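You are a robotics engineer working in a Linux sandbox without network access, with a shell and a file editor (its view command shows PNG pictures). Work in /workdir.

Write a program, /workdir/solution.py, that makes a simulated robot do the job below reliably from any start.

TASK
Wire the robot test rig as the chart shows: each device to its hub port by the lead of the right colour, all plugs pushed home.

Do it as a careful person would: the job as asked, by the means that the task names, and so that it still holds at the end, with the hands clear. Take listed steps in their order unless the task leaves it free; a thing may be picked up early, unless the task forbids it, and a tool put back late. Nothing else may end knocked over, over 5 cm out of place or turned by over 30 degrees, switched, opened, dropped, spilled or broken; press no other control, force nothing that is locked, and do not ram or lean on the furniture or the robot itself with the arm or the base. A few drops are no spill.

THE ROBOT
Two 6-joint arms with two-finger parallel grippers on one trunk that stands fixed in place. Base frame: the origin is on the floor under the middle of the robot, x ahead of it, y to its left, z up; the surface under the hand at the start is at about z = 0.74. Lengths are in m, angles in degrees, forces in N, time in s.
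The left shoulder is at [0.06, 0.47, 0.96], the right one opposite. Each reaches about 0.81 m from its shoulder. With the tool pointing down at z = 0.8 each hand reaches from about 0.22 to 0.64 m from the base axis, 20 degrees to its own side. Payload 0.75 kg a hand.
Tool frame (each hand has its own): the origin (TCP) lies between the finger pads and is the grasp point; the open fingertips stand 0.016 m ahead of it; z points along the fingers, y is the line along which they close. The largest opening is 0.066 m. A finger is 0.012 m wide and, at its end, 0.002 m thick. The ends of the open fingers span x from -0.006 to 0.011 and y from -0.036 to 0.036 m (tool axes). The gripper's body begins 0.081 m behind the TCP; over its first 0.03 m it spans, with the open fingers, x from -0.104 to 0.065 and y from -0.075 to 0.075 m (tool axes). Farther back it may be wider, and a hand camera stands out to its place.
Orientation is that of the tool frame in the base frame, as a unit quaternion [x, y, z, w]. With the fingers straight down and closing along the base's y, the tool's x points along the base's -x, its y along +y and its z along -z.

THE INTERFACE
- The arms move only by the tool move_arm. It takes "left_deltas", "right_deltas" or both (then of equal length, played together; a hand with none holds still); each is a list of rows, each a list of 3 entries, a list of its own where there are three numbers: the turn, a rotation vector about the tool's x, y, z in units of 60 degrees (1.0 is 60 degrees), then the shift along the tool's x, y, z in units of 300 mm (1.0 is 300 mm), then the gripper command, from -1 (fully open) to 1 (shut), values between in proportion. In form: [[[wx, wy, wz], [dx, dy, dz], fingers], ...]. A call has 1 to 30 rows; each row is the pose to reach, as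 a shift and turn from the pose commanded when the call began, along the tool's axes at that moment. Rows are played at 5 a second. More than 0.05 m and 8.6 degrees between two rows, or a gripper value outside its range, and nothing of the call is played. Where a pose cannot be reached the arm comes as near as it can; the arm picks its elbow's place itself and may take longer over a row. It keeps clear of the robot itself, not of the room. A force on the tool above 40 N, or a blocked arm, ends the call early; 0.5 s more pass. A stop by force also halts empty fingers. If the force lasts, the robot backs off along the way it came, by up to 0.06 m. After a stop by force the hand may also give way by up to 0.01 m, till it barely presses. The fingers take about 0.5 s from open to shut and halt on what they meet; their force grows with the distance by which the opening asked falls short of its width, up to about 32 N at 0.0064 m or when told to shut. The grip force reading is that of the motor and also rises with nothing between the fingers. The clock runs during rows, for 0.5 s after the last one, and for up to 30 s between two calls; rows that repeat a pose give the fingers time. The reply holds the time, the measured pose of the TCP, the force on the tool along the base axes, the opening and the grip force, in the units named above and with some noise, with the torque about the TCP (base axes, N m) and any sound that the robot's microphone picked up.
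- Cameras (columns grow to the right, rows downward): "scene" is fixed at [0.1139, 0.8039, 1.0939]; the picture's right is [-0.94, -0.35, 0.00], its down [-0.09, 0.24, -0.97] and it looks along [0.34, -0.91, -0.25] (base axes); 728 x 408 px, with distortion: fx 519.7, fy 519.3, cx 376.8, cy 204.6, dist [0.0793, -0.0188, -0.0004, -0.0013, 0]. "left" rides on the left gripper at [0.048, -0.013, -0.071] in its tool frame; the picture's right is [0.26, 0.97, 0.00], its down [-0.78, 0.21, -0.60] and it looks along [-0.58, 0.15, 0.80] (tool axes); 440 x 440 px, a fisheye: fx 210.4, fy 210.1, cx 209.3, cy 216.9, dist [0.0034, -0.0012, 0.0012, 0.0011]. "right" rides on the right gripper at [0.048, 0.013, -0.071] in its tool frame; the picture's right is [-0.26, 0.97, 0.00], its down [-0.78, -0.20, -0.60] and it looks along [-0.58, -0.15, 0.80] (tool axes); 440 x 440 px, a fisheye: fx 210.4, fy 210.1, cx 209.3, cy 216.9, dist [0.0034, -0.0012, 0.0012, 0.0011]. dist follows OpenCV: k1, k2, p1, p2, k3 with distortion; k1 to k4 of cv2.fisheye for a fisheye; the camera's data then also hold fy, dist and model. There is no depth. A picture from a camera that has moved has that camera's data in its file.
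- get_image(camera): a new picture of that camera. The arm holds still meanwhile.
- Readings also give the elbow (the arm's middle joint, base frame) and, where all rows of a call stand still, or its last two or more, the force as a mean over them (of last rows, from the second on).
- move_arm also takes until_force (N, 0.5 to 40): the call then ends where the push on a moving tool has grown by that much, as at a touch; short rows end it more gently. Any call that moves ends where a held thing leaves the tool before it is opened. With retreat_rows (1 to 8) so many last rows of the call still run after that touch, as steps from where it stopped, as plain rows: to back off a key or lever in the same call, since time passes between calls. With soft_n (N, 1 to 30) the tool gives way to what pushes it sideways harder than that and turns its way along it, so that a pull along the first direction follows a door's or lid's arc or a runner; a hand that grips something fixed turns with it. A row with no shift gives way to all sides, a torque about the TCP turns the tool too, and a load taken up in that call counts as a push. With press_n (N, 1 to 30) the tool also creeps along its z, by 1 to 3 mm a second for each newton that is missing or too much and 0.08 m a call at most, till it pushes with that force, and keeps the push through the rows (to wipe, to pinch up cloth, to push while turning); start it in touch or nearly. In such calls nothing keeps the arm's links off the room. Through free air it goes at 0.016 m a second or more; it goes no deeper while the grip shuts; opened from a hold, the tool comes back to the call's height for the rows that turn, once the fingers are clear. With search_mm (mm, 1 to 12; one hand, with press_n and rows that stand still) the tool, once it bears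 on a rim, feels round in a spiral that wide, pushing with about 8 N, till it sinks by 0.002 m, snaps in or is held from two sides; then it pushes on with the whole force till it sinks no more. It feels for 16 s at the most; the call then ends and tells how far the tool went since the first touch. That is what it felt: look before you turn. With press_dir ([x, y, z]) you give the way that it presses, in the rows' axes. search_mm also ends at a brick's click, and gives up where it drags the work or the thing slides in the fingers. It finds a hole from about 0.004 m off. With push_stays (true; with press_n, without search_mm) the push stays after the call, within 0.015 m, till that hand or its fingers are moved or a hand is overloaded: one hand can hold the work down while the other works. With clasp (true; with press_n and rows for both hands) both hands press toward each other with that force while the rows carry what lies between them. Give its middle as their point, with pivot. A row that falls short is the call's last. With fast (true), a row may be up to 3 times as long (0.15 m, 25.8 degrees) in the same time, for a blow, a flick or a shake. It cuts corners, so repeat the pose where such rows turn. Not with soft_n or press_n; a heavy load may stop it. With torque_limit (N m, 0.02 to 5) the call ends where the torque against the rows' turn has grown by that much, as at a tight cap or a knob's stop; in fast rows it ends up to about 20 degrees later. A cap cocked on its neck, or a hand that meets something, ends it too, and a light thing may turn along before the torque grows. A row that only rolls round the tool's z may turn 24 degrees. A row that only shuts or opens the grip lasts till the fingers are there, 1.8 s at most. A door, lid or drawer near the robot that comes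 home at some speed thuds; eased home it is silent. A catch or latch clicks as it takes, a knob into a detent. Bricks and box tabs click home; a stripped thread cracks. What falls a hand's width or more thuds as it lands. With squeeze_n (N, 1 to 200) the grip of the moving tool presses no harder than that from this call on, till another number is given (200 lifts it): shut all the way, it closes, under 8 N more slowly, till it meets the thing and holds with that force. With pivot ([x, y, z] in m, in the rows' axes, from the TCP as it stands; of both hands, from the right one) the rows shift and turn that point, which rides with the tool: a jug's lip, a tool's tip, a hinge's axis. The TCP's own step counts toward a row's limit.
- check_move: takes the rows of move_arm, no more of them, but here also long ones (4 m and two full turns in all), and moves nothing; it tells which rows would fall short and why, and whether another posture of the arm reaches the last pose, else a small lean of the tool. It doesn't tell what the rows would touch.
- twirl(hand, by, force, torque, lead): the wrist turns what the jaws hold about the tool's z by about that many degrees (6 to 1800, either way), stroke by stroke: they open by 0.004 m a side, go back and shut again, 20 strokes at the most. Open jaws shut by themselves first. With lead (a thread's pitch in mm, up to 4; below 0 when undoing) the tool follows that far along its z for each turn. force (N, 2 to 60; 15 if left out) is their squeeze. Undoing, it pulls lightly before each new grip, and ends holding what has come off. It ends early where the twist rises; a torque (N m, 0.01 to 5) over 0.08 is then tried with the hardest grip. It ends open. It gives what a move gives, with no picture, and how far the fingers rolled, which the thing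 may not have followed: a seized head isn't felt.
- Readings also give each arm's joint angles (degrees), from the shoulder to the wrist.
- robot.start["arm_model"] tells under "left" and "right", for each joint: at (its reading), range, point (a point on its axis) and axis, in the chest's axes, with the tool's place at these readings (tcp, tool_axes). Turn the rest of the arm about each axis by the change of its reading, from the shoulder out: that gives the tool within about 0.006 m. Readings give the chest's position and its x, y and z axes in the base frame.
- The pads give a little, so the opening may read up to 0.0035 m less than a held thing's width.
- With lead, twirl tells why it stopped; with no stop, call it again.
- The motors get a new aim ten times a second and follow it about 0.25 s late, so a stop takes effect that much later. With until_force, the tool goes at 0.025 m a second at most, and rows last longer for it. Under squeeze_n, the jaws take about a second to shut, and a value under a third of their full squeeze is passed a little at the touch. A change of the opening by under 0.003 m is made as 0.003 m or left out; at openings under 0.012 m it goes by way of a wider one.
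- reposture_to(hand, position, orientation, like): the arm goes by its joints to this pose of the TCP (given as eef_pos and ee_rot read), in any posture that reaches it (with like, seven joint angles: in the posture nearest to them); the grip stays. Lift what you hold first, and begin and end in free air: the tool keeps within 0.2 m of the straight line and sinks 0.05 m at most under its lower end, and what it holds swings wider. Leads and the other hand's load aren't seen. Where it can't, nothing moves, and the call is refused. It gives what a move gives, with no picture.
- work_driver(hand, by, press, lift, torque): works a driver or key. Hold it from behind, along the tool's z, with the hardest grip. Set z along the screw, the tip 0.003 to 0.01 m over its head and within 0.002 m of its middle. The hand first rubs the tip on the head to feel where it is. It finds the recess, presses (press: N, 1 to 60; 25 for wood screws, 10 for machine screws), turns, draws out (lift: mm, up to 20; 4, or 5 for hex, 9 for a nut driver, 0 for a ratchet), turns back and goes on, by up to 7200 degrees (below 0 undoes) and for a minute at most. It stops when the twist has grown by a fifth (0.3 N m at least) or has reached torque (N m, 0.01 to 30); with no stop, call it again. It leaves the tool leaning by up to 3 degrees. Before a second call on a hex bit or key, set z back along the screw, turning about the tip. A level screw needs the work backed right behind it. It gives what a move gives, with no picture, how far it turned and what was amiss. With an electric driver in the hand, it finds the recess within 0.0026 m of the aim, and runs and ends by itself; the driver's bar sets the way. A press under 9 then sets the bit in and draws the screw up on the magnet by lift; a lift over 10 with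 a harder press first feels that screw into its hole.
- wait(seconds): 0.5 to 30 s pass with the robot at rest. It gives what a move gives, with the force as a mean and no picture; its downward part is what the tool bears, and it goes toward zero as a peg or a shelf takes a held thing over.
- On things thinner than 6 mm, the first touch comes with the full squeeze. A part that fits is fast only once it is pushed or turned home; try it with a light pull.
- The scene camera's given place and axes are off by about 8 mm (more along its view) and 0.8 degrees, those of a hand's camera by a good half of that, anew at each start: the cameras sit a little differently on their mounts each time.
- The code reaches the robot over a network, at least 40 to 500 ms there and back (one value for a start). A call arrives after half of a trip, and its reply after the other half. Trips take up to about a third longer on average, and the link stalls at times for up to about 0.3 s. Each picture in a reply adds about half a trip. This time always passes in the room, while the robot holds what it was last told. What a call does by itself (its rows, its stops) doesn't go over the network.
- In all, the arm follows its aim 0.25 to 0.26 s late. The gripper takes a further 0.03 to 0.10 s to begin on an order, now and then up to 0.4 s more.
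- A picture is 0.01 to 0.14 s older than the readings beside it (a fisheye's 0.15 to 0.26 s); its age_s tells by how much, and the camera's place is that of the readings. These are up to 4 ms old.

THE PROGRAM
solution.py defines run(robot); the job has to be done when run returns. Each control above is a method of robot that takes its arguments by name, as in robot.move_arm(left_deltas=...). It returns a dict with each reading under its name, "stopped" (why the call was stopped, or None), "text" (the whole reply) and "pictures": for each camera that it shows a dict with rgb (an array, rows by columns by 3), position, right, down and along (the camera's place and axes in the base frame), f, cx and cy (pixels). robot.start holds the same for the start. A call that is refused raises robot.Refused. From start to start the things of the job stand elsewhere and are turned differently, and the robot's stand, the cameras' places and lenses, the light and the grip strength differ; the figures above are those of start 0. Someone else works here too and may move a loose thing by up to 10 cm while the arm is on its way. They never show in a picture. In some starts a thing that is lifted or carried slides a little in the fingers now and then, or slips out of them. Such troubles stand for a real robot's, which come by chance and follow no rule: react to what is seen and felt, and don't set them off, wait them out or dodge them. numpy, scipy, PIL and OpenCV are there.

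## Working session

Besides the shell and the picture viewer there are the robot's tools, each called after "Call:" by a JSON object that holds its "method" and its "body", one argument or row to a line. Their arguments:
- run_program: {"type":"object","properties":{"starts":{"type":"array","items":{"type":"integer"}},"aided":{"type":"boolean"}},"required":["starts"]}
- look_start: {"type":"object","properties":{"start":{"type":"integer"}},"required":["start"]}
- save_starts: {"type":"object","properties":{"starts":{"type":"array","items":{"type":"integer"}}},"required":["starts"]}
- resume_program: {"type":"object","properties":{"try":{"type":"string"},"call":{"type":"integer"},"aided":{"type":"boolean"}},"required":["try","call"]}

Start 0 reads:
t: 0.0
left_eef_pos: [0.376, 0.1822, 0.9855]
left_ee_rot: [0.001, 1.0, 0.005, -0.005]
left_contact_force: [-0.3, 0.4, 1.1]
left_torque: [-0.02, -0.03, 0.02]
left_gripper_width: 0.066
left_gripper_force: 0.1
left_joint angles: [42.3, 14.9, 0.0, 84.6, 0.0, 81.4, 42.2]
left_elbow: [0.16, 0.3789, 1.2351]
right_eef_pos: [0.2679, -0.1105, 1.0693]
right_ee_rot: [0.0, 1.0, -0.005, -0.003]
right_contact_force: [0.4, -0.2, -0.3]
right_torque: [0.0, -0.03, 0.03]
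right_gripper_width: 0.066
right_gripper_force: 0.1
right_joint angles: [59.9, 11.7, 0.0, 73.1, 0.0, 96.0, 59.9]
right_elbow: [0.1201, -0.367, 1.2419]
chest position: [-0.0002, 0.0002, 0.96]
chest axes: [[1.0, -0.0002, 0.0], [0.0002, 1.0, 0.0], [0.0, 0.0, 1.0]]
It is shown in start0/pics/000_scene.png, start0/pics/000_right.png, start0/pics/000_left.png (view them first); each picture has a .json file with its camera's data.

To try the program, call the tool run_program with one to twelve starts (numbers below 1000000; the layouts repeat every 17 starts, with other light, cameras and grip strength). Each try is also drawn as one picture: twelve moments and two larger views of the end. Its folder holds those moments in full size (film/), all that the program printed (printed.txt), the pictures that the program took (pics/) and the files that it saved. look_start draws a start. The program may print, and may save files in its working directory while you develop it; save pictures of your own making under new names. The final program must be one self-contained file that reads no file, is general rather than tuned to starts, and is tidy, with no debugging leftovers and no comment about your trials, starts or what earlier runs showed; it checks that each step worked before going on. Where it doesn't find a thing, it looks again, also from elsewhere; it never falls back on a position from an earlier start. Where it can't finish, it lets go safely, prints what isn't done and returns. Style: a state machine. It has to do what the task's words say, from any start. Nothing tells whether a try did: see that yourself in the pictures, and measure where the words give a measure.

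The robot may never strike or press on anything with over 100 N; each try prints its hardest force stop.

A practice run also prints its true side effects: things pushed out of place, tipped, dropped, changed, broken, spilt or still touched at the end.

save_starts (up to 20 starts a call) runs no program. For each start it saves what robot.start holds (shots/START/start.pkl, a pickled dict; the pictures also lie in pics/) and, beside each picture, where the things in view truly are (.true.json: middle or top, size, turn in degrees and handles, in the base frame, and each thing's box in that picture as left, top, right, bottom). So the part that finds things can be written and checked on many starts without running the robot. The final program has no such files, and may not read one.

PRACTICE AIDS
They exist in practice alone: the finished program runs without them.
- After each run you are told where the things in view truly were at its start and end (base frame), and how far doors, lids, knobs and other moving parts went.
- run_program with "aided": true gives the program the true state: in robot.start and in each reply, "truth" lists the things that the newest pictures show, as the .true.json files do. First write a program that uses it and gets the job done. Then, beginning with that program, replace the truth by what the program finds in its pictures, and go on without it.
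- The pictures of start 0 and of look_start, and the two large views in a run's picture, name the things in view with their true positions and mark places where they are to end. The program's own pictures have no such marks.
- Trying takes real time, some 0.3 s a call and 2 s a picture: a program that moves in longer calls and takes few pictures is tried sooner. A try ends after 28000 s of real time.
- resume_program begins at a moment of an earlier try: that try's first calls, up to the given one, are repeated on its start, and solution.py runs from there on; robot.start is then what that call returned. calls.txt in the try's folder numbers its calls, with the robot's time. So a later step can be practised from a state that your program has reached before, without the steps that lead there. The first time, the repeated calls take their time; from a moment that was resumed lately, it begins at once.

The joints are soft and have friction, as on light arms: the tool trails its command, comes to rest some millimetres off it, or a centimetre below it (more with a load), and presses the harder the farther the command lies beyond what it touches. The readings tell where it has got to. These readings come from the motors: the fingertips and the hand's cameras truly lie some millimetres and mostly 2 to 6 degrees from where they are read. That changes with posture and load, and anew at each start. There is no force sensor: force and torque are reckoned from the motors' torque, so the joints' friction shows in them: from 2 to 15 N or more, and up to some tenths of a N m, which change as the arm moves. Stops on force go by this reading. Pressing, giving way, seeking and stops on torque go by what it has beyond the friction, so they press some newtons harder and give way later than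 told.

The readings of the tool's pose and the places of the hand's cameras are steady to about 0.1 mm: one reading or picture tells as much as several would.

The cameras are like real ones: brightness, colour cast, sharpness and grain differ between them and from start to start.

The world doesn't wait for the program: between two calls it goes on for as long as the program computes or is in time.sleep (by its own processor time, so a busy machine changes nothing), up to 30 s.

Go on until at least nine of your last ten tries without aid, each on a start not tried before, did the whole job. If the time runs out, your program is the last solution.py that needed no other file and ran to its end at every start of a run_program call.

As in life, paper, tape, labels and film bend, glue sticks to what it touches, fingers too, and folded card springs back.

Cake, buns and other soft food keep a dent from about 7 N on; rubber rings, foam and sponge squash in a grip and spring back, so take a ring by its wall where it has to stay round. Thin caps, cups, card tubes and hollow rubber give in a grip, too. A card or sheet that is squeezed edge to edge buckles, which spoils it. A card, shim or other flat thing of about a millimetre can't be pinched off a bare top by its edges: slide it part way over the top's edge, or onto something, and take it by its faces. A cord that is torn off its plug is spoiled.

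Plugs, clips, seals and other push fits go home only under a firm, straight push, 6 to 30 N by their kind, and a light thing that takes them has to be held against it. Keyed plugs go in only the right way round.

```bash
cd /workdir; ls -laR . | head -50; nproc; free -g; python3 -c "import cv2, scipy, numpy; print(cv2.__version__, scipy.__version__, numpy.__version__)"; pip list 2>/dev/null
```

```text
.:
total 16
drwxr-xr-x  4 agent agent 4096 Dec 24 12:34 .
drwxr-xr-x 22 root  root  4096 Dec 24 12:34 ..
drwxr-xr-x  2 agent agent 4096 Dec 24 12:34 pics
drwxr-xr-x  3 agent agent 4096 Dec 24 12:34 start0

./pics:
total 8
drwxr-xr-x 2 agent agent 4096 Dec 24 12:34 .
drwxr-xr-x 4 agent agent 4096 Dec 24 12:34 ..

./start0:
total 12
drwxr-xr-x 3 agent agent 4096 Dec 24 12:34 .
drwxr-xr-x 4 agent agent 4096 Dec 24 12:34 ..
drwxr-xr-x 2 agent agent 4096 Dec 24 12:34 pics

./start0/pics:
total 1032
drwxr-xr-x 2 agent agent   4096 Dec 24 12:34 .
drwxr-xr-x 3 agent agent   4096 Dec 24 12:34 ..
-rw-r--r-- 1 agent agent    272 Jan  1  1970 000_left.json
-rw-r--r-- 1 agent agent 275125 Jan  1  1970 000_left.png
-rw-r--r-- 1 agent agent    276 Jan  1  1970 000_right.json
-rw-r--r-- 1 agent agent 321944 Jan  1  1970 000_right.png
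-rw-r--r-- 1 agent agent    279 Jan  1  1970 000_scene.json
-rw-r--r-- 1 agent agent 432567 Jan  1  1970 000_scene.png
2
               total        used        free      shared  buff/cache   available
Mem:               3           0           3           0           0           3
Swap:              0           0           0
4.12.0 1.16.1 2.3.5
```

View /workdir/start0/pics/000_scene.png

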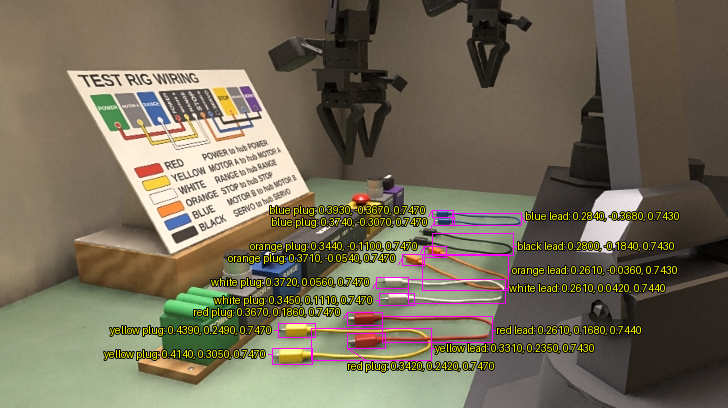

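View /workdir/start0/pics/000_right.png

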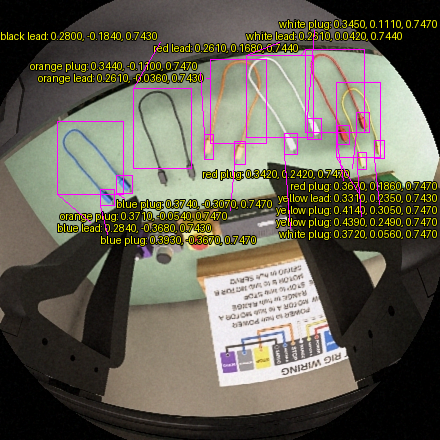

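View /workdir/start0/pics/000_left.png

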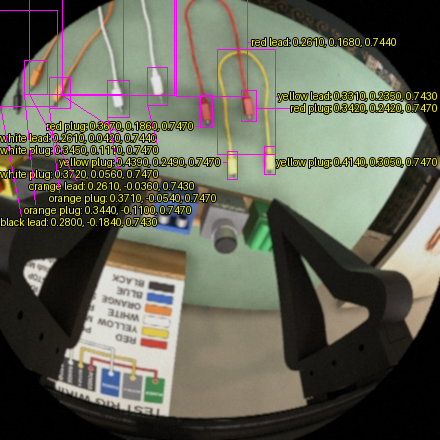

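Call:
{"method": "save_starts", "body": {
  "starts": [0,1,2,3,4,5,6,7,8,9,10,11,12,13,14,15,16]
}}

```text
shots/0: start.pkl, pics/000_scene.true.json, pics/000_right.true.json, pics/000_left.true.json
shots/1: start.pkl, pics/000_scene.true.json, pics/000_right.true.json, pics/000_left.true.json
shots/2: start.pkl, pics/000_scene.true.json, pics/000_right.true.json, pics/000_left.true.json
shots/3: start.pkl, pics/000_scene.true.json, pics/000_right.true.json, pics/000_left.true.json
shots/4: start.pkl, pics/000_scene.true.json, pics/000_right.true.json, pics/000_left.true.json
shots/5: start.pkl, pics/000_scene.true.json, pics/000_right.true.json, pics/000_left.true.json
shots/6: start.pkl, pics/000_scene.true.json, pics/000_right.true.json, pics/000_left.true.json
shots/7: start.pkl, pics/000_scene.true.json, pics/000_right.true.json, pics/000_left.true.json
shots/8: start.pkl, pics/000_scene.true.json, pics/000_right.true.json, pics/000_left.true.json
shots/9: start.pkl, pics/000_scene.true.json, pics/000_right.true.json, pics/000_left.true.json
shots/10: start.pkl, pics/000_scene.true.json, pics/000_right.true.json, pics/000_left.true.json
shots/11: start.pkl, pics/000_scene.true.json, pics/000_right.true.json, pics/000_left.true.json
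shots/12: start.pkl, pics/000_scene.true.json, pics/000_right.true.json, pics/000_left.true.json
shots/13: start.pkl, pics/000_scene.true.json, pics/000_right.true.json, pics/000_left.true.json
shots/14: start.pkl, pics/000_scene.true.json, pics/000_right.true.json, pics/000_left.true.json
shots/15: start.pkl, pics/000_scene.true.json, pics/000_right.true.json, pics/000_left.true.json
shots/16: start.pkl, pics/000_scene.true.json, pics/000_right.true.json, pics/000_left.true.json
```

```bash
cd /workdir; cat start0/pics/*.json; echo; ls -R shots | head -40
```

```text
{"position": [0.3289, 0.1683, 1.0567], "right": [-0.2539, 0.9672, 0.0113], "down": [0.7817, 0.1983, 0.5914], "along": [0.5697, 0.159, -0.8064], "f": 210.4, "cx": 209.3, "cy": 216.9, "fy": 210.1, "dist": [0.0034, -0.0012, 0.0012, 0.0011], "model": "fisheye", "age_s": 0.23}{"position": [0.2208, -0.0974, 1.1403], "right": [0.2554, 0.9667, -0.0128], "down": [0.7788, -0.1978, 0.5952], "along": [0.5729, -0.162, -0.8035], "f": 210.4, "cx": 209.3, "cy": 216.9, "fy": 210.1, "dist": [0.0034, -0.0012, 0.0012, 0.0011], "model": "fisheye", "age_s": 0.233}{"position": [0.1139, 0.8039, 1.0939], "right": [-0.9367, -0.3501, 0.0], "down": [-0.0887, 0.2374, -0.9674], "along": [0.3387, -0.9061, -0.2534], "f": 519.7, "cx": 376.8, "cy": 204.6, "fy": 519.3, "dist": [0.0793, -0.0188, -0.0004, -0.0013, 0], "model": "radial", "age_s": 0.102}
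shots:
0
1
10
11
12
13
14
15
16
2
3
4
5
6
7
8
9

shots/0:
pics
start.pkl

shots/0/pics:
000_left.json
000_left.png
000_left.true.json
000_right.json
000_right.png
000_right.true.json
000_scene.json
000_scene.png
000_scene.true.json

shots/1:
pics
start.pkl

shots/1/pics:
000_left.json
```

```bash
cd /workdir; cat shots/0/pics/000_scene.true.json; echo; python3 -c "
import pickle
d=pickle.load(open('shots/0/start.pkl','rb'))
for k,v in d.items():
    if k=='pictures':
        for c,p in v.items(): print(c,{a:(b if a!='rgb' else b.shape) for a,b in p.items()})
    else: print(k,':',v)
"
mkdir -p v; python3 -c "
from PIL import Image
im=Image.open('shots/0/pics/000_scene.png'); im.resize((im.width*2,im.height*2),Image.LANCZOS).save('v/a.png')
"
```

```text
{"time_s": 0.0, "things": [{"name": "red lead", "centre": [0.261, 0.168, 0.744], "corners": [[0.347, 0.177, 0.747], [0.323, 0.232, 0.748], [0.195, 0.155, 0.743], [0.212, 0.122, 0.742]], "top_z": 0.748, "box": [382, 316, 492, 342]}, {"name": "red plug", "centre": [0.342, 0.242, 0.747], "size": [0.014, 0.014, 0.048], "yaw": -62.0, "tilt": 89, "foot_top_z": [0.74, 0.755], "box": [347, 333, 385, 348]}, {"name": "red plug", "centre": [0.367, 0.186, 0.747], "size": [0.014, 0.014, 0.048], "yaw": -65.0, "tilt": 90, "foot_top_z": [0.74, 0.754], "box": [347, 312, 382, 325]}, {"name": "yellow lead", "centre": [0.331, 0.235, 0.743], "corners": [[0.419, 0.24, 0.747], [0.394, 0.296, 0.747], [0.266, 0.224, 0.742], [0.286, 0.189, 0.742]], "top_z": 0.747, "box": [311, 328, 431, 360]}, {"name": "yellow plug", "centre": [0.414, 0.305, 0.747], "size": [0.014, 0.014, 0.048], "yaw": -66.0, "tilt": 90, "foot_top_z": [0.74, 0.754], "box": [272, 348, 312, 364]}, {"name": "yellow plug", "centre": [0.439, 0.249, 0.747], "size": [0.014, 0.014, 0.048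], "yaw": -67.0, "tilt": 90, "foot_top_z": [0.74, 0.754], "box": [278, 323, 315, 337]}, {"name": "white lead", "centre": [0.261, 0.042, 0.744], "corners": [[0.349, 0.047, 0.747], [0.324, 0.101, 0.747], [0.198, 0.038, 0.743], [0.216, -0.005, 0.747]], "top_z": 0.747, "box": [408, 279, 505, 303]}, {"name": "white plug", "centre": [0.345, 0.111, 0.747], "size": [0.014, 0.014, 0.052], "yaw": -66.0, "tilt": 90, "foot_top_z": [0.74, 0.754], "box": [379, 293, 414, 305]}, {"name": "white plug", "centre": [0.372, 0.056, 0.747], "size": [0.014, 0.014, 0.052], "yaw": -70.0, "tilt": 90, "foot_top_z": [0.74, 0.754], "box": [376, 277, 408, 288]}, {"name": "orange lead", "centre": [0.261, -0.036, 0.743], "corners": [[0.349, -0.044, 0.747], [0.21, 0.007, 0.742], [0.196, -0.031, 0.742], [0.322, -0.099, 0.747]], "top_z": 0.747, "box": [422, 254, 508, 290]}, {"name": "orange plug", "centre": [0.371, -0.054, 0.747], "size": [0.014, 0.014, 0.052], "yaw": -116.0, "tilt": 90, "foot_top_z": [0.74, 0.754], "box": [402, 254, 424, 265]}, {"name": "orange plug", "centre": [0.344, -0.11, 0.747], "size": [0.014, 0.014, 0.052], "yaw": -116.0, "tilt": 90, "foot_top_z": [0.74, 0.754], "box": [424, 246, 446, 257]}, {"name": "blue lead", "centre": [0.284, -0.368, 0.743], "corners": [[0.372, -0.373, 0.747], [0.354, -0.314, 0.747], [0.218, -0.367, 0.742], [0.233, -0.411, 0.742]], "top_z": 0.747, "box": [452, 213, 521, 225]}, {"name": "blue plug", "centre": [0.374, -0.307, 0.747], "size": [0.014, 0.014, 0.048], "yaw": -73.0, "tilt": 90, "foot_top_z": [0.74, 0.754], "box": [434, 217, 454, 225]}, {"name": "blue plug", "centre": [0.393, -0.367, 0.747], "size": [0.014, 0.014, 0.048], "yaw": -73.0, "tilt": 90, "foot_top_z": [0.74, 0.754], "box": [432, 210, 453, 217]}, {"name": "black lead", "centre": [0.28, -0.184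, 0.743], "corners": [[0.361, -0.217, 0.747], [0.363, -0.155, 0.747], [0.222, -0.159, 0.742], [0.222, -0.21, 0.742]], "top_z": 0.747, "box": [432, 233, 513, 255]}]}
stopped : None
text : t: 0.0
left_eef_pos: [0.376, 0.1822, 0.9855]
left_ee_rot: [0.001, 1.0, 0.005, -0.005]
left_contact_force: [-0.3, 0.4, 1.1]
left_torque: [-0.02, -0.03, 0.02]
left_gripper_width: 0.066
left_gripper_force: 0.1
left_joint angles: [42.3, 14.9, 0.0, 84.6, 0.0, 81.4, 42.2]
left_elbow: [0.16, 0.3789, 1.2351]
right_eef_pos: [0.2679, -0.1105, 1.0693]
right_ee_rot: [0.0, 1.0, -0.005, -0.003]
right_contact_force: [0.4, -0.2, -0.3]
right_torque: [0.0, -0.03, 0.03]
right_gripper_width: 0.066
right_gripper_force: 0.1
right_joint angles: [59.9, 11.7, 0.0, 73.1, 0.0, 96.0, 59.9]
right_elbow: [0.1201, -0.367, 1.2419]
chest position: [-0.0002, 0.0002, 0.96]
chest axes: [[1.0, -0.0002, 0.0], [0.0002, 1.0, 0.0], [0.0, 0.0, 1.0]]
t : 0.0
left_eef_pos : [0.376, 0.1822, 0.9855]
left_ee_rot : [0.001, 1.0, 0.005, -0.005]
left_contact_force : [-0.3, 0.4, 1.1]
left_torque : [-0.02, -0.03, 0.02]
left_gripper_width : 0.066
left_gripper_force : 0.1
left_joint angles : [42.3, 14.9, 0.0, 84.6, 0.0, 81.4, 42.2]
left_elbow : [0.16, 0.3789, 1.2351]
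right_eef_pos : [0.2679, -0.1105, 1.0693]
right_ee_rot : [0.0, 1.0, -0.005, -0.003]
right_contact_force : [0.4, -0.2, -0.3]
right_torque : [0.0, -0.03, 0.03]
right_gripper_width : 0.066
right_gripper_force : 0.1
right_joint angles : [59.9, 11.7, 0.0, 73.1, 0.0, 96.0, 59.9]
right_elbow : [0.1201, -0.367, 1.2419]
chest position : [-0.0002, 0.0002, 0.96]
chest axes : [[1.0, -0.0002, 0.0], [0.0002, 1.0, 0.0], [0.0, 0.0, 1.0]]
scene {'position': array([0.1139, 0.8039, 1.0939]), 'right': array([-0.9367, -0.3501,  0.    ]), 'down': array([-0.0887,  0.2374, -0.9674]), 'along': array([ 0.3387, -0.9061, -0.2534]), 'f': 519.7, 'cx': 376.8, 'cy': 204.6, 'fy': 519.3, 'dist': array([ 0.0793, -0.0188, -0.0004, -0.0013,  0.    ]), 'model': 'radial', 'age_s': 0.102, 'rgb': (408, 728, 3)}
right {'position': array([ 0.2208, -0.0974,  1.1403]), 'right': array([ 0.2554,  0.9667, -0.0128]), 'down': array([ 0.7788, -0.1978,  0.5952]), 'along': array([ 0.5729, -0.162 , -0.8035]), 'f': 210.4, 'cx': 209.3, 'cy': 216.9, 'fy': 210.1, 'dist': array([ 0.0034, -0.0012,  0.0012,  0.0011]), 'model': 'fisheye', 'age_s': 0.233, 'rgb': (440, 440, 3)}
left {'position': array([0.3289, 0.1683, 1.0567]), 'right': array([-0.2539,  0.9672,  0.0113]), 'down': array([0.7817, 0.1983, 0.5914]), 'along': array([ 0.5697,  0.159 , -0.8064]), 'f': 210.4, 'cx': 209.3, 'cy': 216.9, 'fy': 210.1, 'dist': array([ 0.0034, -0.0012,  0.0012,  0.0011]), 'model': 'fisheye', 'age_s': 0.23, 'rgb': (440, 440, 3)}
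arm_model : {'left': {'at': [42.32, 14.86, 0.0, 84.64, 0.01, 81.38, 42.15], 'range': [[-175.0, 175.0], [-104.0, 70.0], [0.0, 0.0], [2.0, 178.0], [-175.0, 175.0], [-105.0, 126.0], [-175.0, 175.0]], 'point': [[0.06, 0.47, -0.048], [0.06, 0.47, 0.0], [0.06, 0.47, 0.0], [0.1594, 0.3795, 0.2747], [0.3053, 0.2467, 0.2417], [0.3782, 0.1803, 0.2252], [0.377, 0.1813, 0.1205]], 'axis': [[0.0, 0.0, -1.0], [0.6732, 0.7394, 0.0], [0.0, 0.0, 0.0], [0.6732, 0.7394, 0.0], [-0.7293, 0.664, 0.165], [0.6732, 0.7394, -0.0002], [0.0114, -0.0101, 0.9999]], 'slides': [False, False, False, False, False, False, False], 'tcp': [0.376, 0.1823, 0.0255], 'tool_axes': [[-0.9999, 0.002, 0.0106], [0.0021, 0.9999, 0.0101], [-0.0106, 0.0101, -0.9999]]}, 'right': {'at': [59.95, 11.7, 0.0, 73.09, 0.04, 95.99, 59.87], 'range': [[-175.0, 175.0], [-104.0, 70.0], [0.0, 0.0], [2.0, 178.0], [-175.0, 175.0], [-105.0, 126.0], [-175.0, 175.0]], 'point': [[0.06, -0.47, -0.048], [0.06, -0.47, 0.0], [0.06, -0.47, 0.0], [0.1197, -0.3669, 0.2817], [0.2194, -0.1945, 0.2999], [0.2693, -0.1083, 0.309], [0.2685, -0.1095, 0.2042]], 'axis': [[0.0, 0.0, 1.0], [-0.8656, 0.5008, 0.0], [0.0, 0.0, 0.0], [-0.8656, 0.5008, 0.0], [0.4987, 0.862, 0.0909], [-0.8656, 0.5007, 0.0008], [-0.0074, -0.0113, -0.9999]], 'slides': [False, False, False, False, False, False, False], 'tcp': [0.2679, -0.1105, 0.1092], 'tool_axes': [[-1.0, -0.0006, 0.0066], [-0.0006, 0.9999, -0.0113], [-0.0066, -0.0113, -0.9999]]}}
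```

View /workdir/v/a.png

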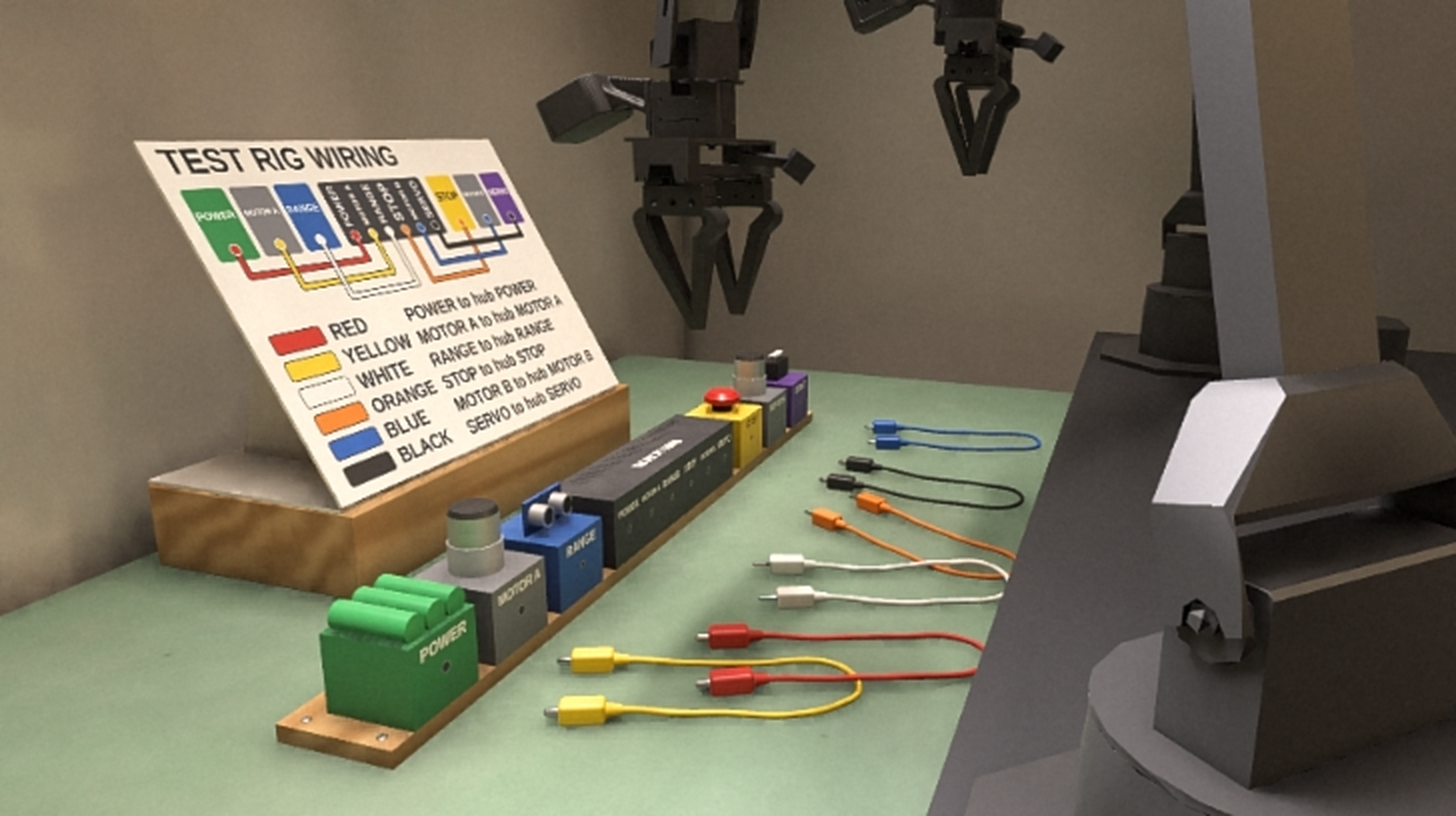

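```bash
cd /workdir; python3 -c "
from PIL import Image
for k,rng in enumerate([range(1,7),range(7,13),range(13,17)]):
    W=Image.new('RGB',(728*2,408*3))
    for j,i in enumerate(rng):
        W.paste(Image.open(f'shots/{i}/pics/000_scene.png'),(728*(j%2),408*(j//2)))
    W.save(f'v/s{k}.png')
"
```

```text
(no output)
```

View /workdir/v/s0.png

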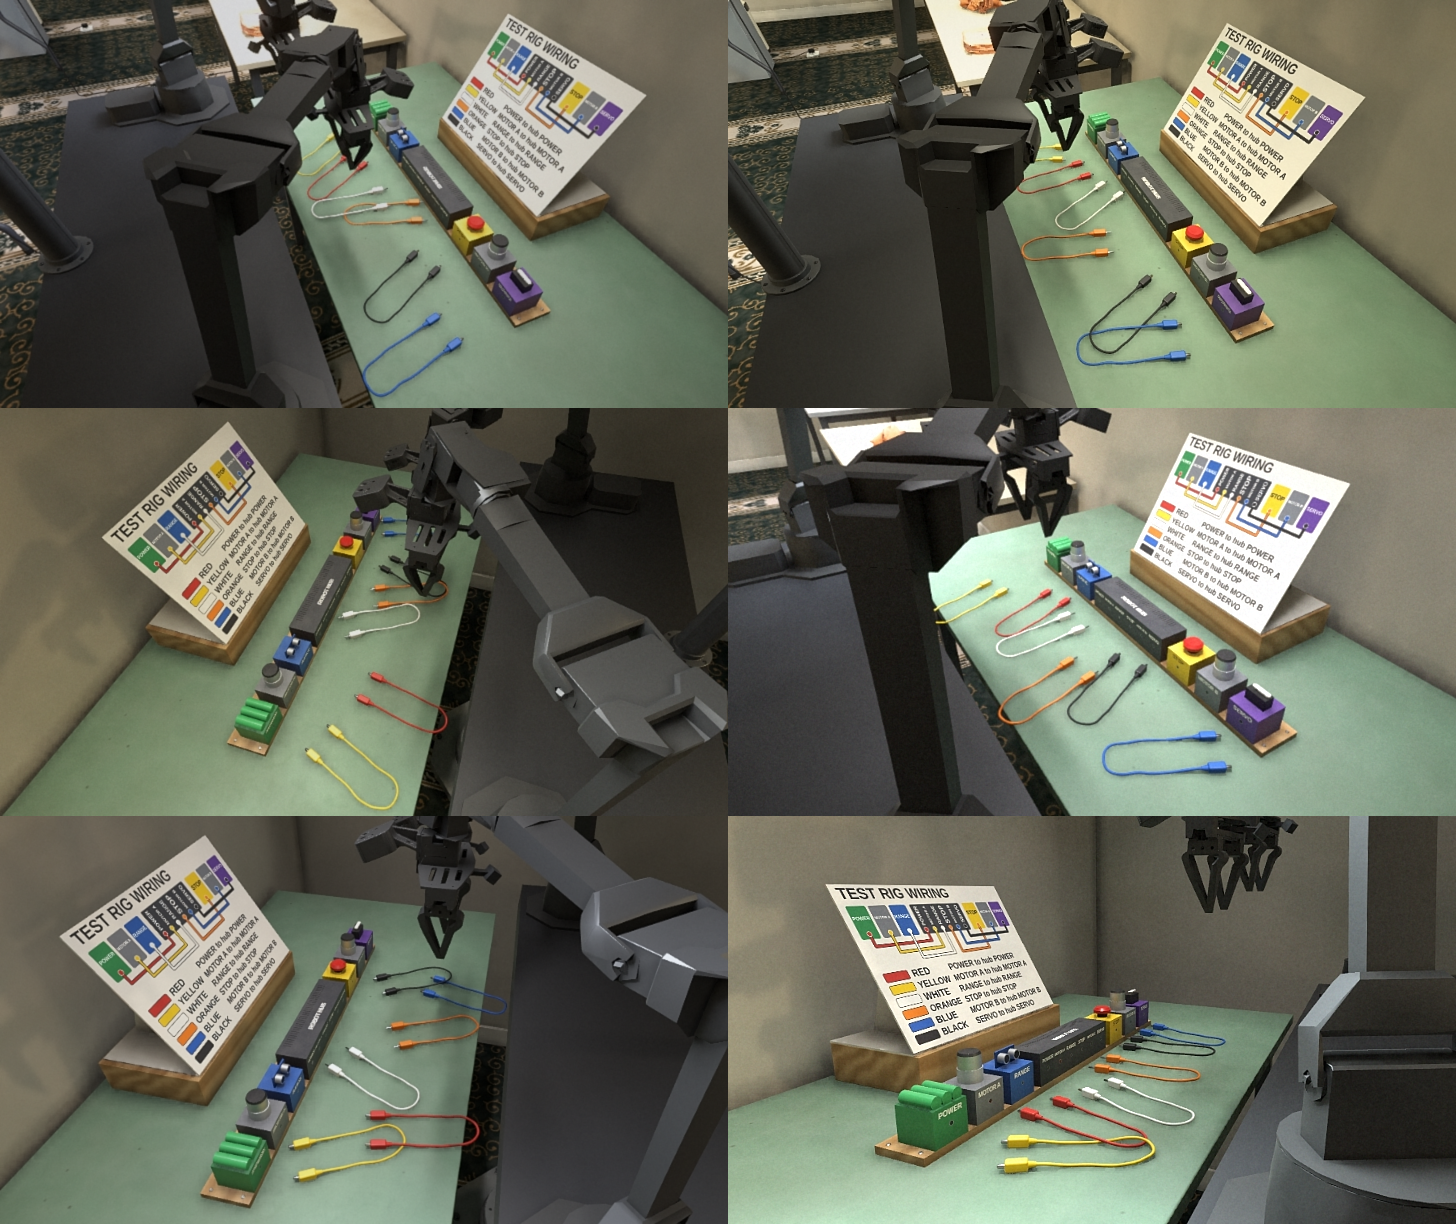

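View /workdir/v/s1.png

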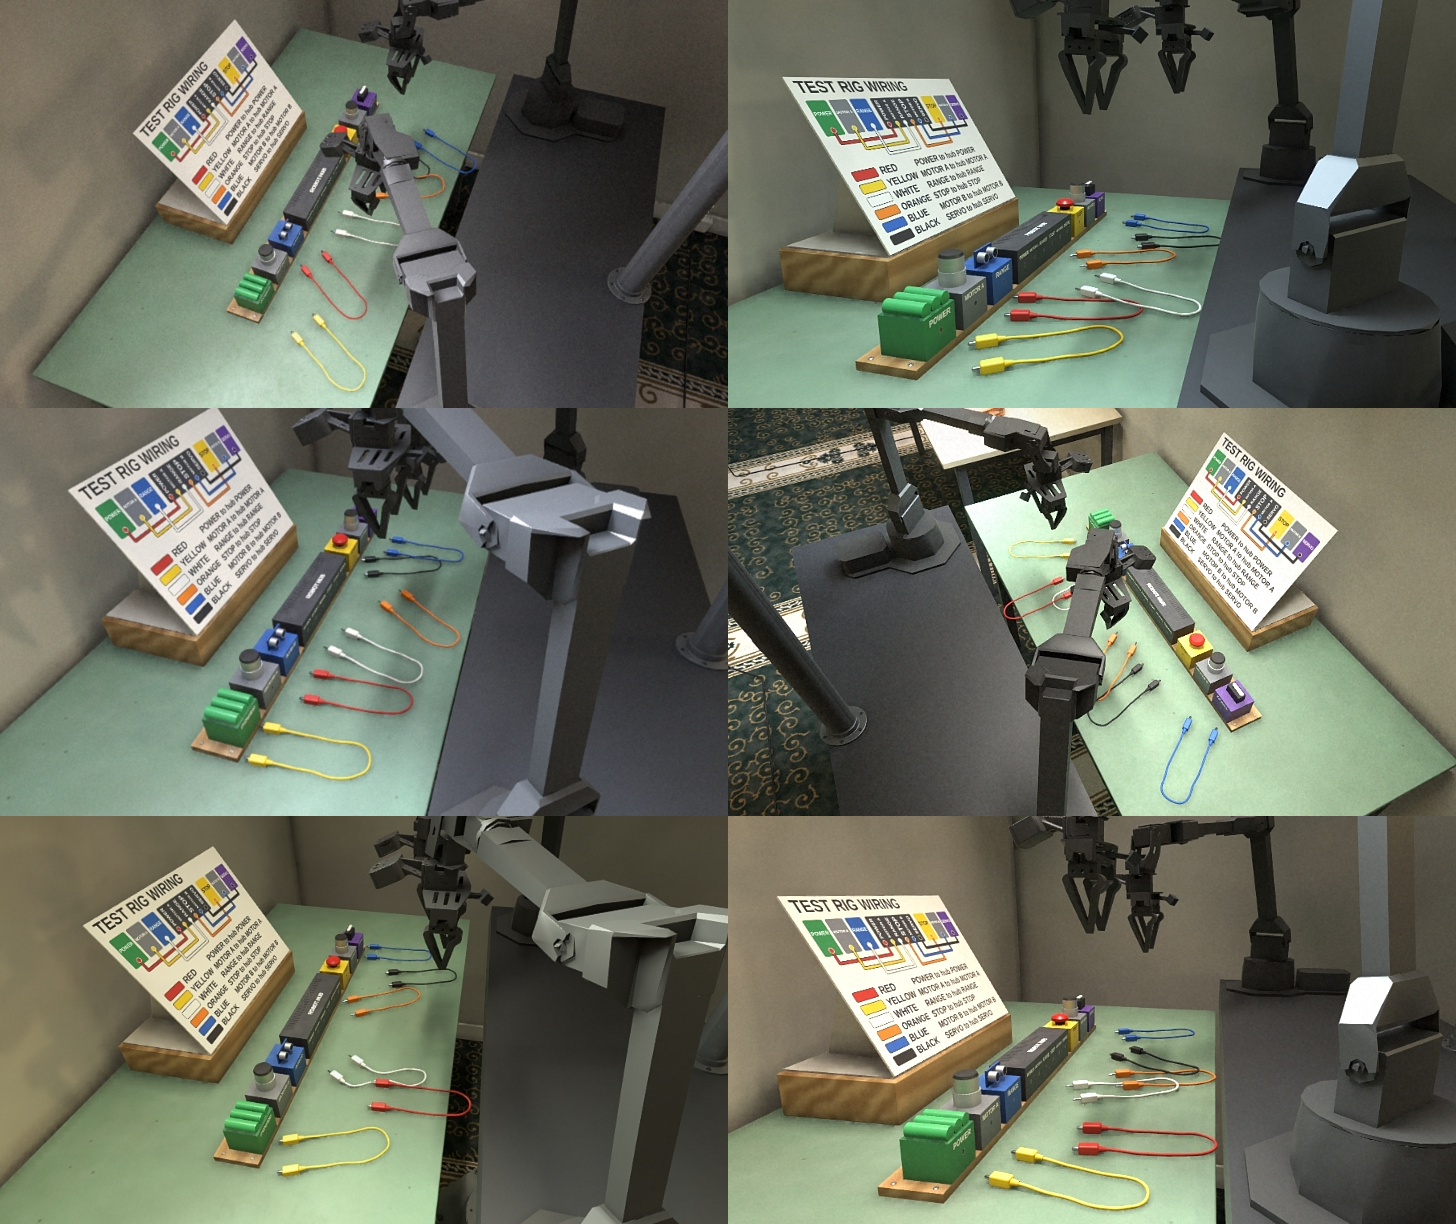

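View /workdir/v/s2.png

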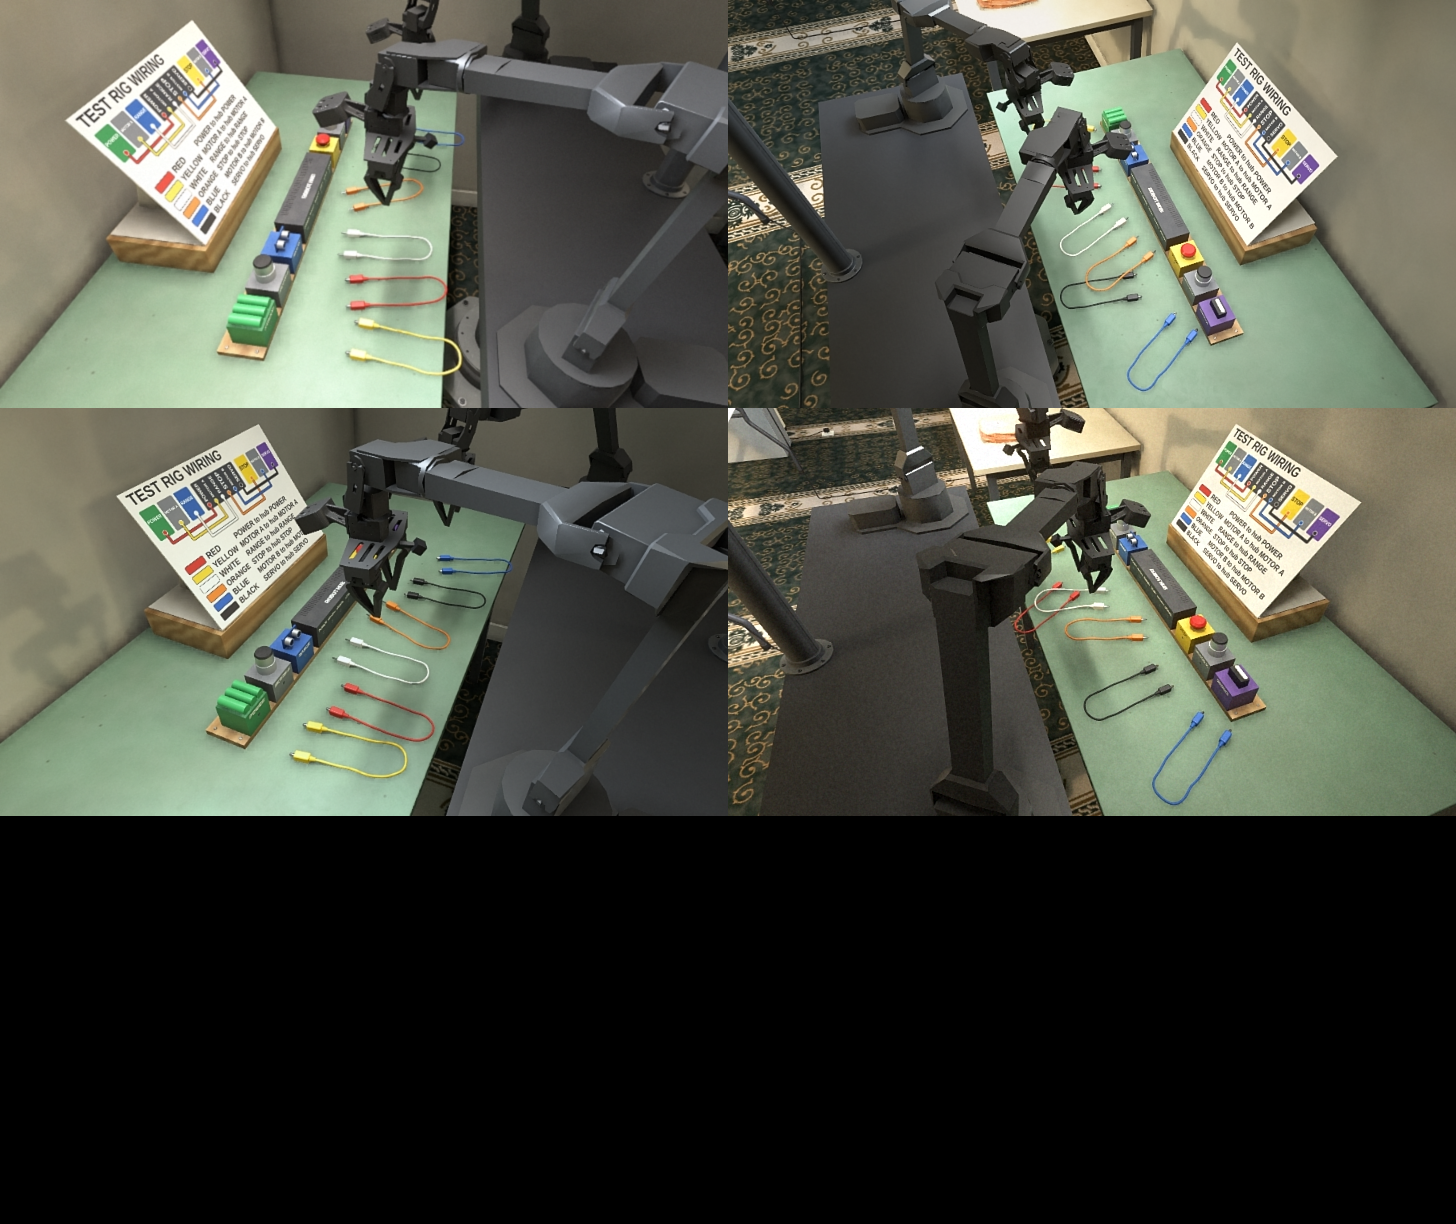

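```bash
cd /workdir; python3 -c "
import json,pickle,numpy as np
names=set()
for i in range(17):
    th={}
    for c in ['scene','left','right']:
        d=json.load(open(f'shots/{i}/pics/000_{c}.true.json'))
        for t in d['things']:
            names.add(t['name'])
            if 'plug' in t['name']: th[(t['name'],tuple(t['centre']))]=t
    s=pickle.load(open(f'shots/{i}/start.pkl','rb'))
    print(i,s['left_eef_pos'],s['right_eef_pos'],s['chest position'],s['arm_model']['left']['point'][0], s['pictures']['left']['rgb'].shape, s['pictures']['left']['f'])
    print('   ',' '.join(f\"{k[0][:3]}({k[1][0]:.2f},{k[1][1]:.2f},{t['yaw']+90:.0f},{t['tilt']})\" for k,t in sorted(th.items(),key=lambda kv:-kv[0][1][1])))
print(names)
"
```

```text
0 [0.376, 0.1822, 0.9855] [0.2679, -0.1105, 1.0693] [-0.0002, 0.0002, 0.96] [0.06, 0.47, -0.048] (440, 440, 3) 210.4
    yel(0.41,0.30,24,90) yel(0.44,0.25,23,90) red(0.34,0.24,28,89) red(0.37,0.19,25,90) whi(0.34,0.11,24,90) whi(0.37,0.06,20,90) ora(0.37,-0.05,-26,90) ora(0.34,-0.11,-26,90) blu(0.37,-0.31,17,90) blu(0.39,-0.37,17,90)
1 [0.2741, 0.0943, 1.0624] [0.3247, -0.1414, 1.0256] [-0.0001, -0.0001, 0.9601] [0.06, 0.47, -0.0481] (440, 440, 3) 210.4
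    yel(0.41,0.29,32,90) yel(0.44,0.24,32,90) red(0.42,0.18,31,90) red(0.45,0.13,28,90) whi(0.45,0.02,-6,90) whi(0.43,-0.04,-10,90) ora(0.51,-0.06,-21,90) ora(0.49,-0.11,-21,90) blu(0.40,-0.36,11,90) blu(0.41,-0.42,11,90)
2 [0.3337, 0.12, 1.037] [0.2772, -0.0856, 1.0662] [0.0, 0.0003, 0.9601] [0.06, 0.47, -0.0481] (440, 440, 3) 210.4
    yel(0.39,0.34,-24,90) yel(0.37,0.28,-24,90) red(0.41,0.24,2,90) red(0.41,0.18,2,90) whi(0.44,0.13,24,90) whi(0.46,0.07,24,90) ora(0.37,-0.03,-18,90) ora(0.35,-0.09,-18,90) blu(0.40,-0.31,-19,88) blu(0.38,-0.37,-17,90)
3 [0.291, 0.2027, 1.1096] [0.3384, -0.1021, 0.9854] [0.0001, -0.0001, 0.96] [0.06, 0.47, -0.0481] (440, 440, 3) 210.4
    yel(0.45,0.41,-21,90) yel(0.42,0.35,-21,90) red(0.39,0.27,-10,90) red(0.38,0.20,-10,90) whi(0.47,0.11,36,90) whi(0.51,0.06,36,90) ora(0.43,0.00,28,90) ora(0.46,-0.05,26,90) blu(0.49,-0.27,21,90) blu(0.52,-0.33,21,90)
4 [0.2757, 0.0891, 1.0729] [0.3124, -0.1675, 1.1057] [-0.0001, -0.0001, 0.9599] [0.06, 0.47, -0.0481] (440, 440, 3) 210.4
    yel(0.36,0.31,17,90) yel(0.38,0.25,17,90) red(0.47,0.19,19,90) red(0.49,0.13,19,90) whi(0.46,0.08,0,90) whi(0.46,0.01,0,90) ora(0.39,-0.07,12,90) ora(0.40,-0.13,13,90) blu(0.49,-0.36,-29,90) blu(0.46,-0.41,-29,90)
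5 [0.3025, 0.1855, 1.1142] [0.329, -0.1315, 1.0331] [-0.0, 0.0003, 0.96] [0.06, 0.47, -0.048] (440, 440, 3) 210.4
    yel(0.47,0.36,30,90) yel(0.50,0.31,30,90) red(0.37,0.28,15,89) red(0.39,0.22,15,90) whi(0.50,0.13,-25,90) whi(0.48,0.07,-25,90) ora(0.38,0.03,29,90) ora(0.41,-0.03,29,90) blu(0.36,-0.16,-13,90) blu(0.34,-0.22,-13,90)
6 [0.2712, 0.1036, 1.0584] [0.2617, -0.1251, 1.0809] [0.0002, -0.0, 0.9599] [0.06, 0.47, -0.048] (440, 440, 3) 210.4
    yel(0.43,0.34,33,90) yel(0.47,0.29,28,90) red(0.50,0.21,-9,90) red(0.48,0.15,-10,90) whi(0.46,0.10,-18,90) whi(0.44,0.04,-18,90) ora(0.49,-0.01,5,90) ora(0.50,-0.08,5,90) blu(0.51,-0.28,-8,90) blu(0.50,-0.35,-8,90)
7 [0.3404, 0.0972, 1.0178] [0.4001, -0.2551, 1.026] [0.0001, -0.0001, 0.96] [0.06, 0.47, -0.048] (440, 440, 3) 210.4
    yel(0.44,0.34,-26,90) yel(0.41,0.28,-26,90) red(0.49,0.18,-30,90) red(0.47,0.12,-30,90) whi(0.46,0.04,7,90) whi(0.47,-0.02,7,90) ora(0.41,-0.10,21,90) ora(0.43,-0.15,27,90) blu(0.38,-0.31,-19,90) blu(0.35,-0.37,-19,90)
8 [0.3413, 0.2427, 1.0503] [0.278, -0.0812, 1.0668] [0.0, 0.0, 0.96] [0.06, 0.47, -0.048] (440, 440, 3) 210.4
    yel(0.41,0.40,35,90) yel(0.45,0.34,35,90) red(0.44,0.27,16,90) red(0.46,0.20,17,90) whi(0.38,0.16,-15,89) whi(0.36,0.10,-15,90) ora(0.41,0.04,37,90) ora(0.44,-0.01,37,90) blu(0.40,-0.25,-5,90) blu(0.40,-0.31,-5,90)
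9 [0.3143, 0.1641, 1.0985] [0.3338, -0.1182, 0.9854] [0.0002, -0.0001, 0.9599] [0.06, 0.47, -0.0481] (440, 440, 3) 210.4
    yel(0.46,0.38,6,90) yel(0.46,0.31,6,90) red(0.42,0.24,6,90) red(0.43,0.18,6,90) whi(0.43,0.11,-14,90) whi(0.42,0.05,-14,90) ora(0.37,-0.05,-33,90) ora(0.34,-0.11,-33,90) blu(0.42,-0.26,4,89) blu(0.42,-0.32,3,90)
10 [0.3517, 0.2268, 1.0195] [0.3463, -0.0735, 0.9851] [0.0001, 0.0, 0.9601] [0.06, 0.47, -0.048] (440, 440, 3) 210.4
    yel(0.47,0.40,-26,90) yel(0.44,0.34,-26,90) red(0.37,0.26,5,90) whi(0.50,0.24,7,90) red(0.38,0.20,5,89) whi(0.51,0.18,7,90) ora(0.42,0.01,36,90) ora(0.45,-0.04,38,90) blu(0.46,-0.28,37,90) blu(0.49,-0.33,37,90)
11 [0.2738, 0.0964, 1.0653] [0.3253, -0.1399, 1.0288] [0.0001, 0.0001, 0.9601] [0.06, 0.47, -0.048] (440, 440, 3) 210.4
    yel(0.48,0.33,22,90) yel(0.51,0.27,22,90) red(0.36,0.17,5,90) red(0.37,0.11,5,90) whi(0.47,0.11,-30,90) whi(0.44,0.05,-30,90) ora(0.47,-0.11,34,90) ora(0.51,-0.16,34,90) blu(0.51,-0.38,7,90) blu(0.51,-0.44,7,90)
12 [0.3665, 0.2023, 1.0477] [0.3342, -0.1171, 0.9854] [0.0001, 0.0, 0.9601] [0.06, 0.47, -0.0481] (440, 440, 3) 210.4
    yel(0.44,0.39,-8,90) yel(0.43,0.33,-8,90) red(0.35,0.29,9,90) red(0.36,0.23,9,90) whi(0.40,0.13,26,90) whi(0.43,0.07,25,90) ora(0.34,0.06,22,90) ora(0.36,0.00,25,90) blu(0.38,-0.24,27,90) blu(0.41,-0.29,27,90)
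13 [0.3547, 0.3063, 1.0148] [0.3439, -0.0826, 0.9847] [0.0, -0.0, 0.96] [0.06, 0.47, -0.048] (440, 440, 3) 210.4
    yel(0.38,0.45,-3,90) yel(0.38,0.39,-3,90) red(0.40,0.35,13,90) red(0.41,0.29,13,90) whi(0.44,0.23,5,90) whi(0.45,0.17,5,90) ora(0.45,0.09,28,90) ora(0.48,0.03,28,90) blu(0.38,-0.21,0,90) blu(0.38,-0.27,0,90)
14 [0.2784, 0.0832, 1.0574] [0.3117, -0.1684, 1.0778] [0.0, 0.0001, 0.96] [0.06, 0.47, -0.048] (440, 440, 3) 210.4
    yel(0.50,0.32,-36,90) yel(0.46,0.27,-36,90) red(0.46,0.16,-21,90) red(0.44,0.10,-21,90) whi(0.45,0.01,20,90) whi(0.47,-0.05,20,90) ora(0.47,-0.11,22,90) ora(0.50,-0.17,22,90) blu(0.48,-0.35,29,90) blu(0.51,-0.40,29,90)
15 [0.3484, 0.3274, 1.0296] [0.3505, -0.0447, 0.9846] [0.0, 0.0, 0.96] [0.06, 0.47, -0.048] (440, 440, 3) 210.4
    yel(0.44,0.46,10,90) yel(0.45,0.40,10,90) red(0.43,0.36,0,90) red(0.43,0.29,0,90) whi(0.48,0.23,1,90) whi(0.48,0.17,1,90) ora(0.47,0.08,-15,90) ora(0.46,0.02,-15,90) blu(0.37,-0.17,23,90) blu(0.40,-0.23,23,90)
16 [0.3145, 0.163, 1.0433] [0.3301, -0.1282, 0.9862] [-0.0, 0.0, 0.9599] [0.06, 0.47, -0.048] (440, 440, 3) 210.4
    yel(0.37,0.35,16,90) yel(0.39,0.30,16,90) red(0.33,0.14,31,90) red(0.36,0.08,31,90) whi(0.43,0.08,-24,90) whi(0.41,0.02,-24,90) ora(0.48,-0.06,-21,90) ora(0.46,-0.11,-21,90) blu(0.48,-0.36,28,90) blu(0.51,-0.41,28,90)
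{'blue lead', 'orange plug', 'black lead', 'white plug', 'orange lead', 'yellow plug', 'yellow lead', 'red lead', 'red plug', 'white lead', 'blue plug'}
```

Call:
{"method": "look_start", "body": {
  "start": 6
}}

```text
t: 0.0
left_eef_pos: [0.2712, 0.1036, 1.0584]
left_ee_rot: [0.0, 1.0, 0.006, -0.003]
left_contact_force: [-0.3, 0.3, 0.2]
left_torque: [-0.01, -0.01, 0.02]
left_gripper_width: 0.0659
left_gripper_force: 0.1
left_joint angles: [60.0, 13.2, 0.0, 73.1, 0.0, 94.5, 60.0]
left_elbow: [0.1231, 0.3609, 1.239]
right_eef_pos: [0.2617, -0.1251, 1.0809]
right_ee_rot: [-0.001, 1.0, -0.003, -0.001]
right_contact_force: [0.1, 0.6, 0.2]
right_torque: [0.0, -0.01, 0.04]
right_gripper_width: 0.0659
right_gripper_force: 0.0
right_joint angles: [59.7, 8.4, 0.0, 75.4, -0.1, 96.6, 59.6]
right_elbow: [0.1119, -0.381, 1.2481]
chest position: [0.0002, -0.0, 0.9599]
chest axes: [[1.0, 0.0, 0.0], [0.0, 1.0, 0.0], [0.0, 0.0, 1.0]]
pictures: runs/002_start6/pics/000_scene.png, runs/002_start6/pics/000_right.png, runs/002_start6/pics/000_left.png
```

```bash
mkdir -p /workdir/dev; cd /workdir
cat > solution.py <<'EOF'
import numpy as np, pickle, time, os
from scipy.spatial.transform import Rotation as Rot

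DOWN = Rot.from_quat([0,1,0,0])
class Arm:
    def __init__(s, robot, side):
        s.robot=robot; s.side=side; s.last=robot.start
        s.p=np.array(robot.start[side+'_eef_pos']); s.R=Rot.from_quat(robot.start[side+'_ee_rot']); s.g=-1
    def go(s,p,R=None,g=None,step=0.03,hold=0,**kw):
        p=np.array(p,float); R=R or s.R; g=s.g if g is None else g
        d=s.R.inv().apply(p-s.p); w=(s.R.inv()*R).as_rotvec()
        n=int(max(1,np.ceil(np.linalg.norm(d)/step),np.ceil(np.degrees(np.linalg.norm(w))/7)))
        rows=[[list(w*(i+1)/n/np.radians(60)),list(d*(i+1)/n/0.3),g] for i in range(n)]
        rows+= [rows[-1]]*hold
        t=time.time()
        r=s.robot.move_arm(**{s.side+'_deltas':rows},**kw)
        s.p=p;s.R=R;s.g=g;s.last=r
        print('go',s.side,p,'err mm',np.round(1000*(np.array(r[s.side+'_eef_pos'])-p),1),'rot',np.round(np.degrees((Rot.from_quat(r[s.side+'_ee_rot'])*R.inv()).as_rotvec()),2),'F',r[s.side+'_contact_force'],r['stopped'],list(r.get('pictures',{})),'t',r['t'],'real',round(time.time()-t,2))
        return r
def run(robot):
    print(os.getcwd(), dir(robot))
    L=Arm(robot,'left'); Rr=Arm(robot,'right')
    log=[]
    def pic(c):
        t=time.time(); r=robot.get_image(camera=c); log.append(r); print('pic',round(time.time()-t,2), r.get('t'))
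        return r
    Rr.go([0.3,-0.35,1.0],DOWN)
    r=L.go([0.40,0.25,0.92],DOWN); print(r['text']); print(r.keys())
    r=pic('left'); print(r['text']); print(r.keys())
    for y in [0.3,0.2,0.1,0.0,-0.1]:
        L.go([0.48,y,0.80],DOWN); pic('left')
    pic('scene')
    L.go([0.4,0.0,0.95],DOWN)
    L.go([0.35,0.35,0.95],DOWN)
    for y in [-0.3,-0.2,-0.1,0.0,0.1]:
        Rr.go([0.48,y,0.80],DOWN); pic('right')
    Rr.go([0.4,-0.2,0.95],DOWN); pic('right')
    pickle.dump(log,open('log.pkl','wb'))
EOF
```

```text
(no output)
```

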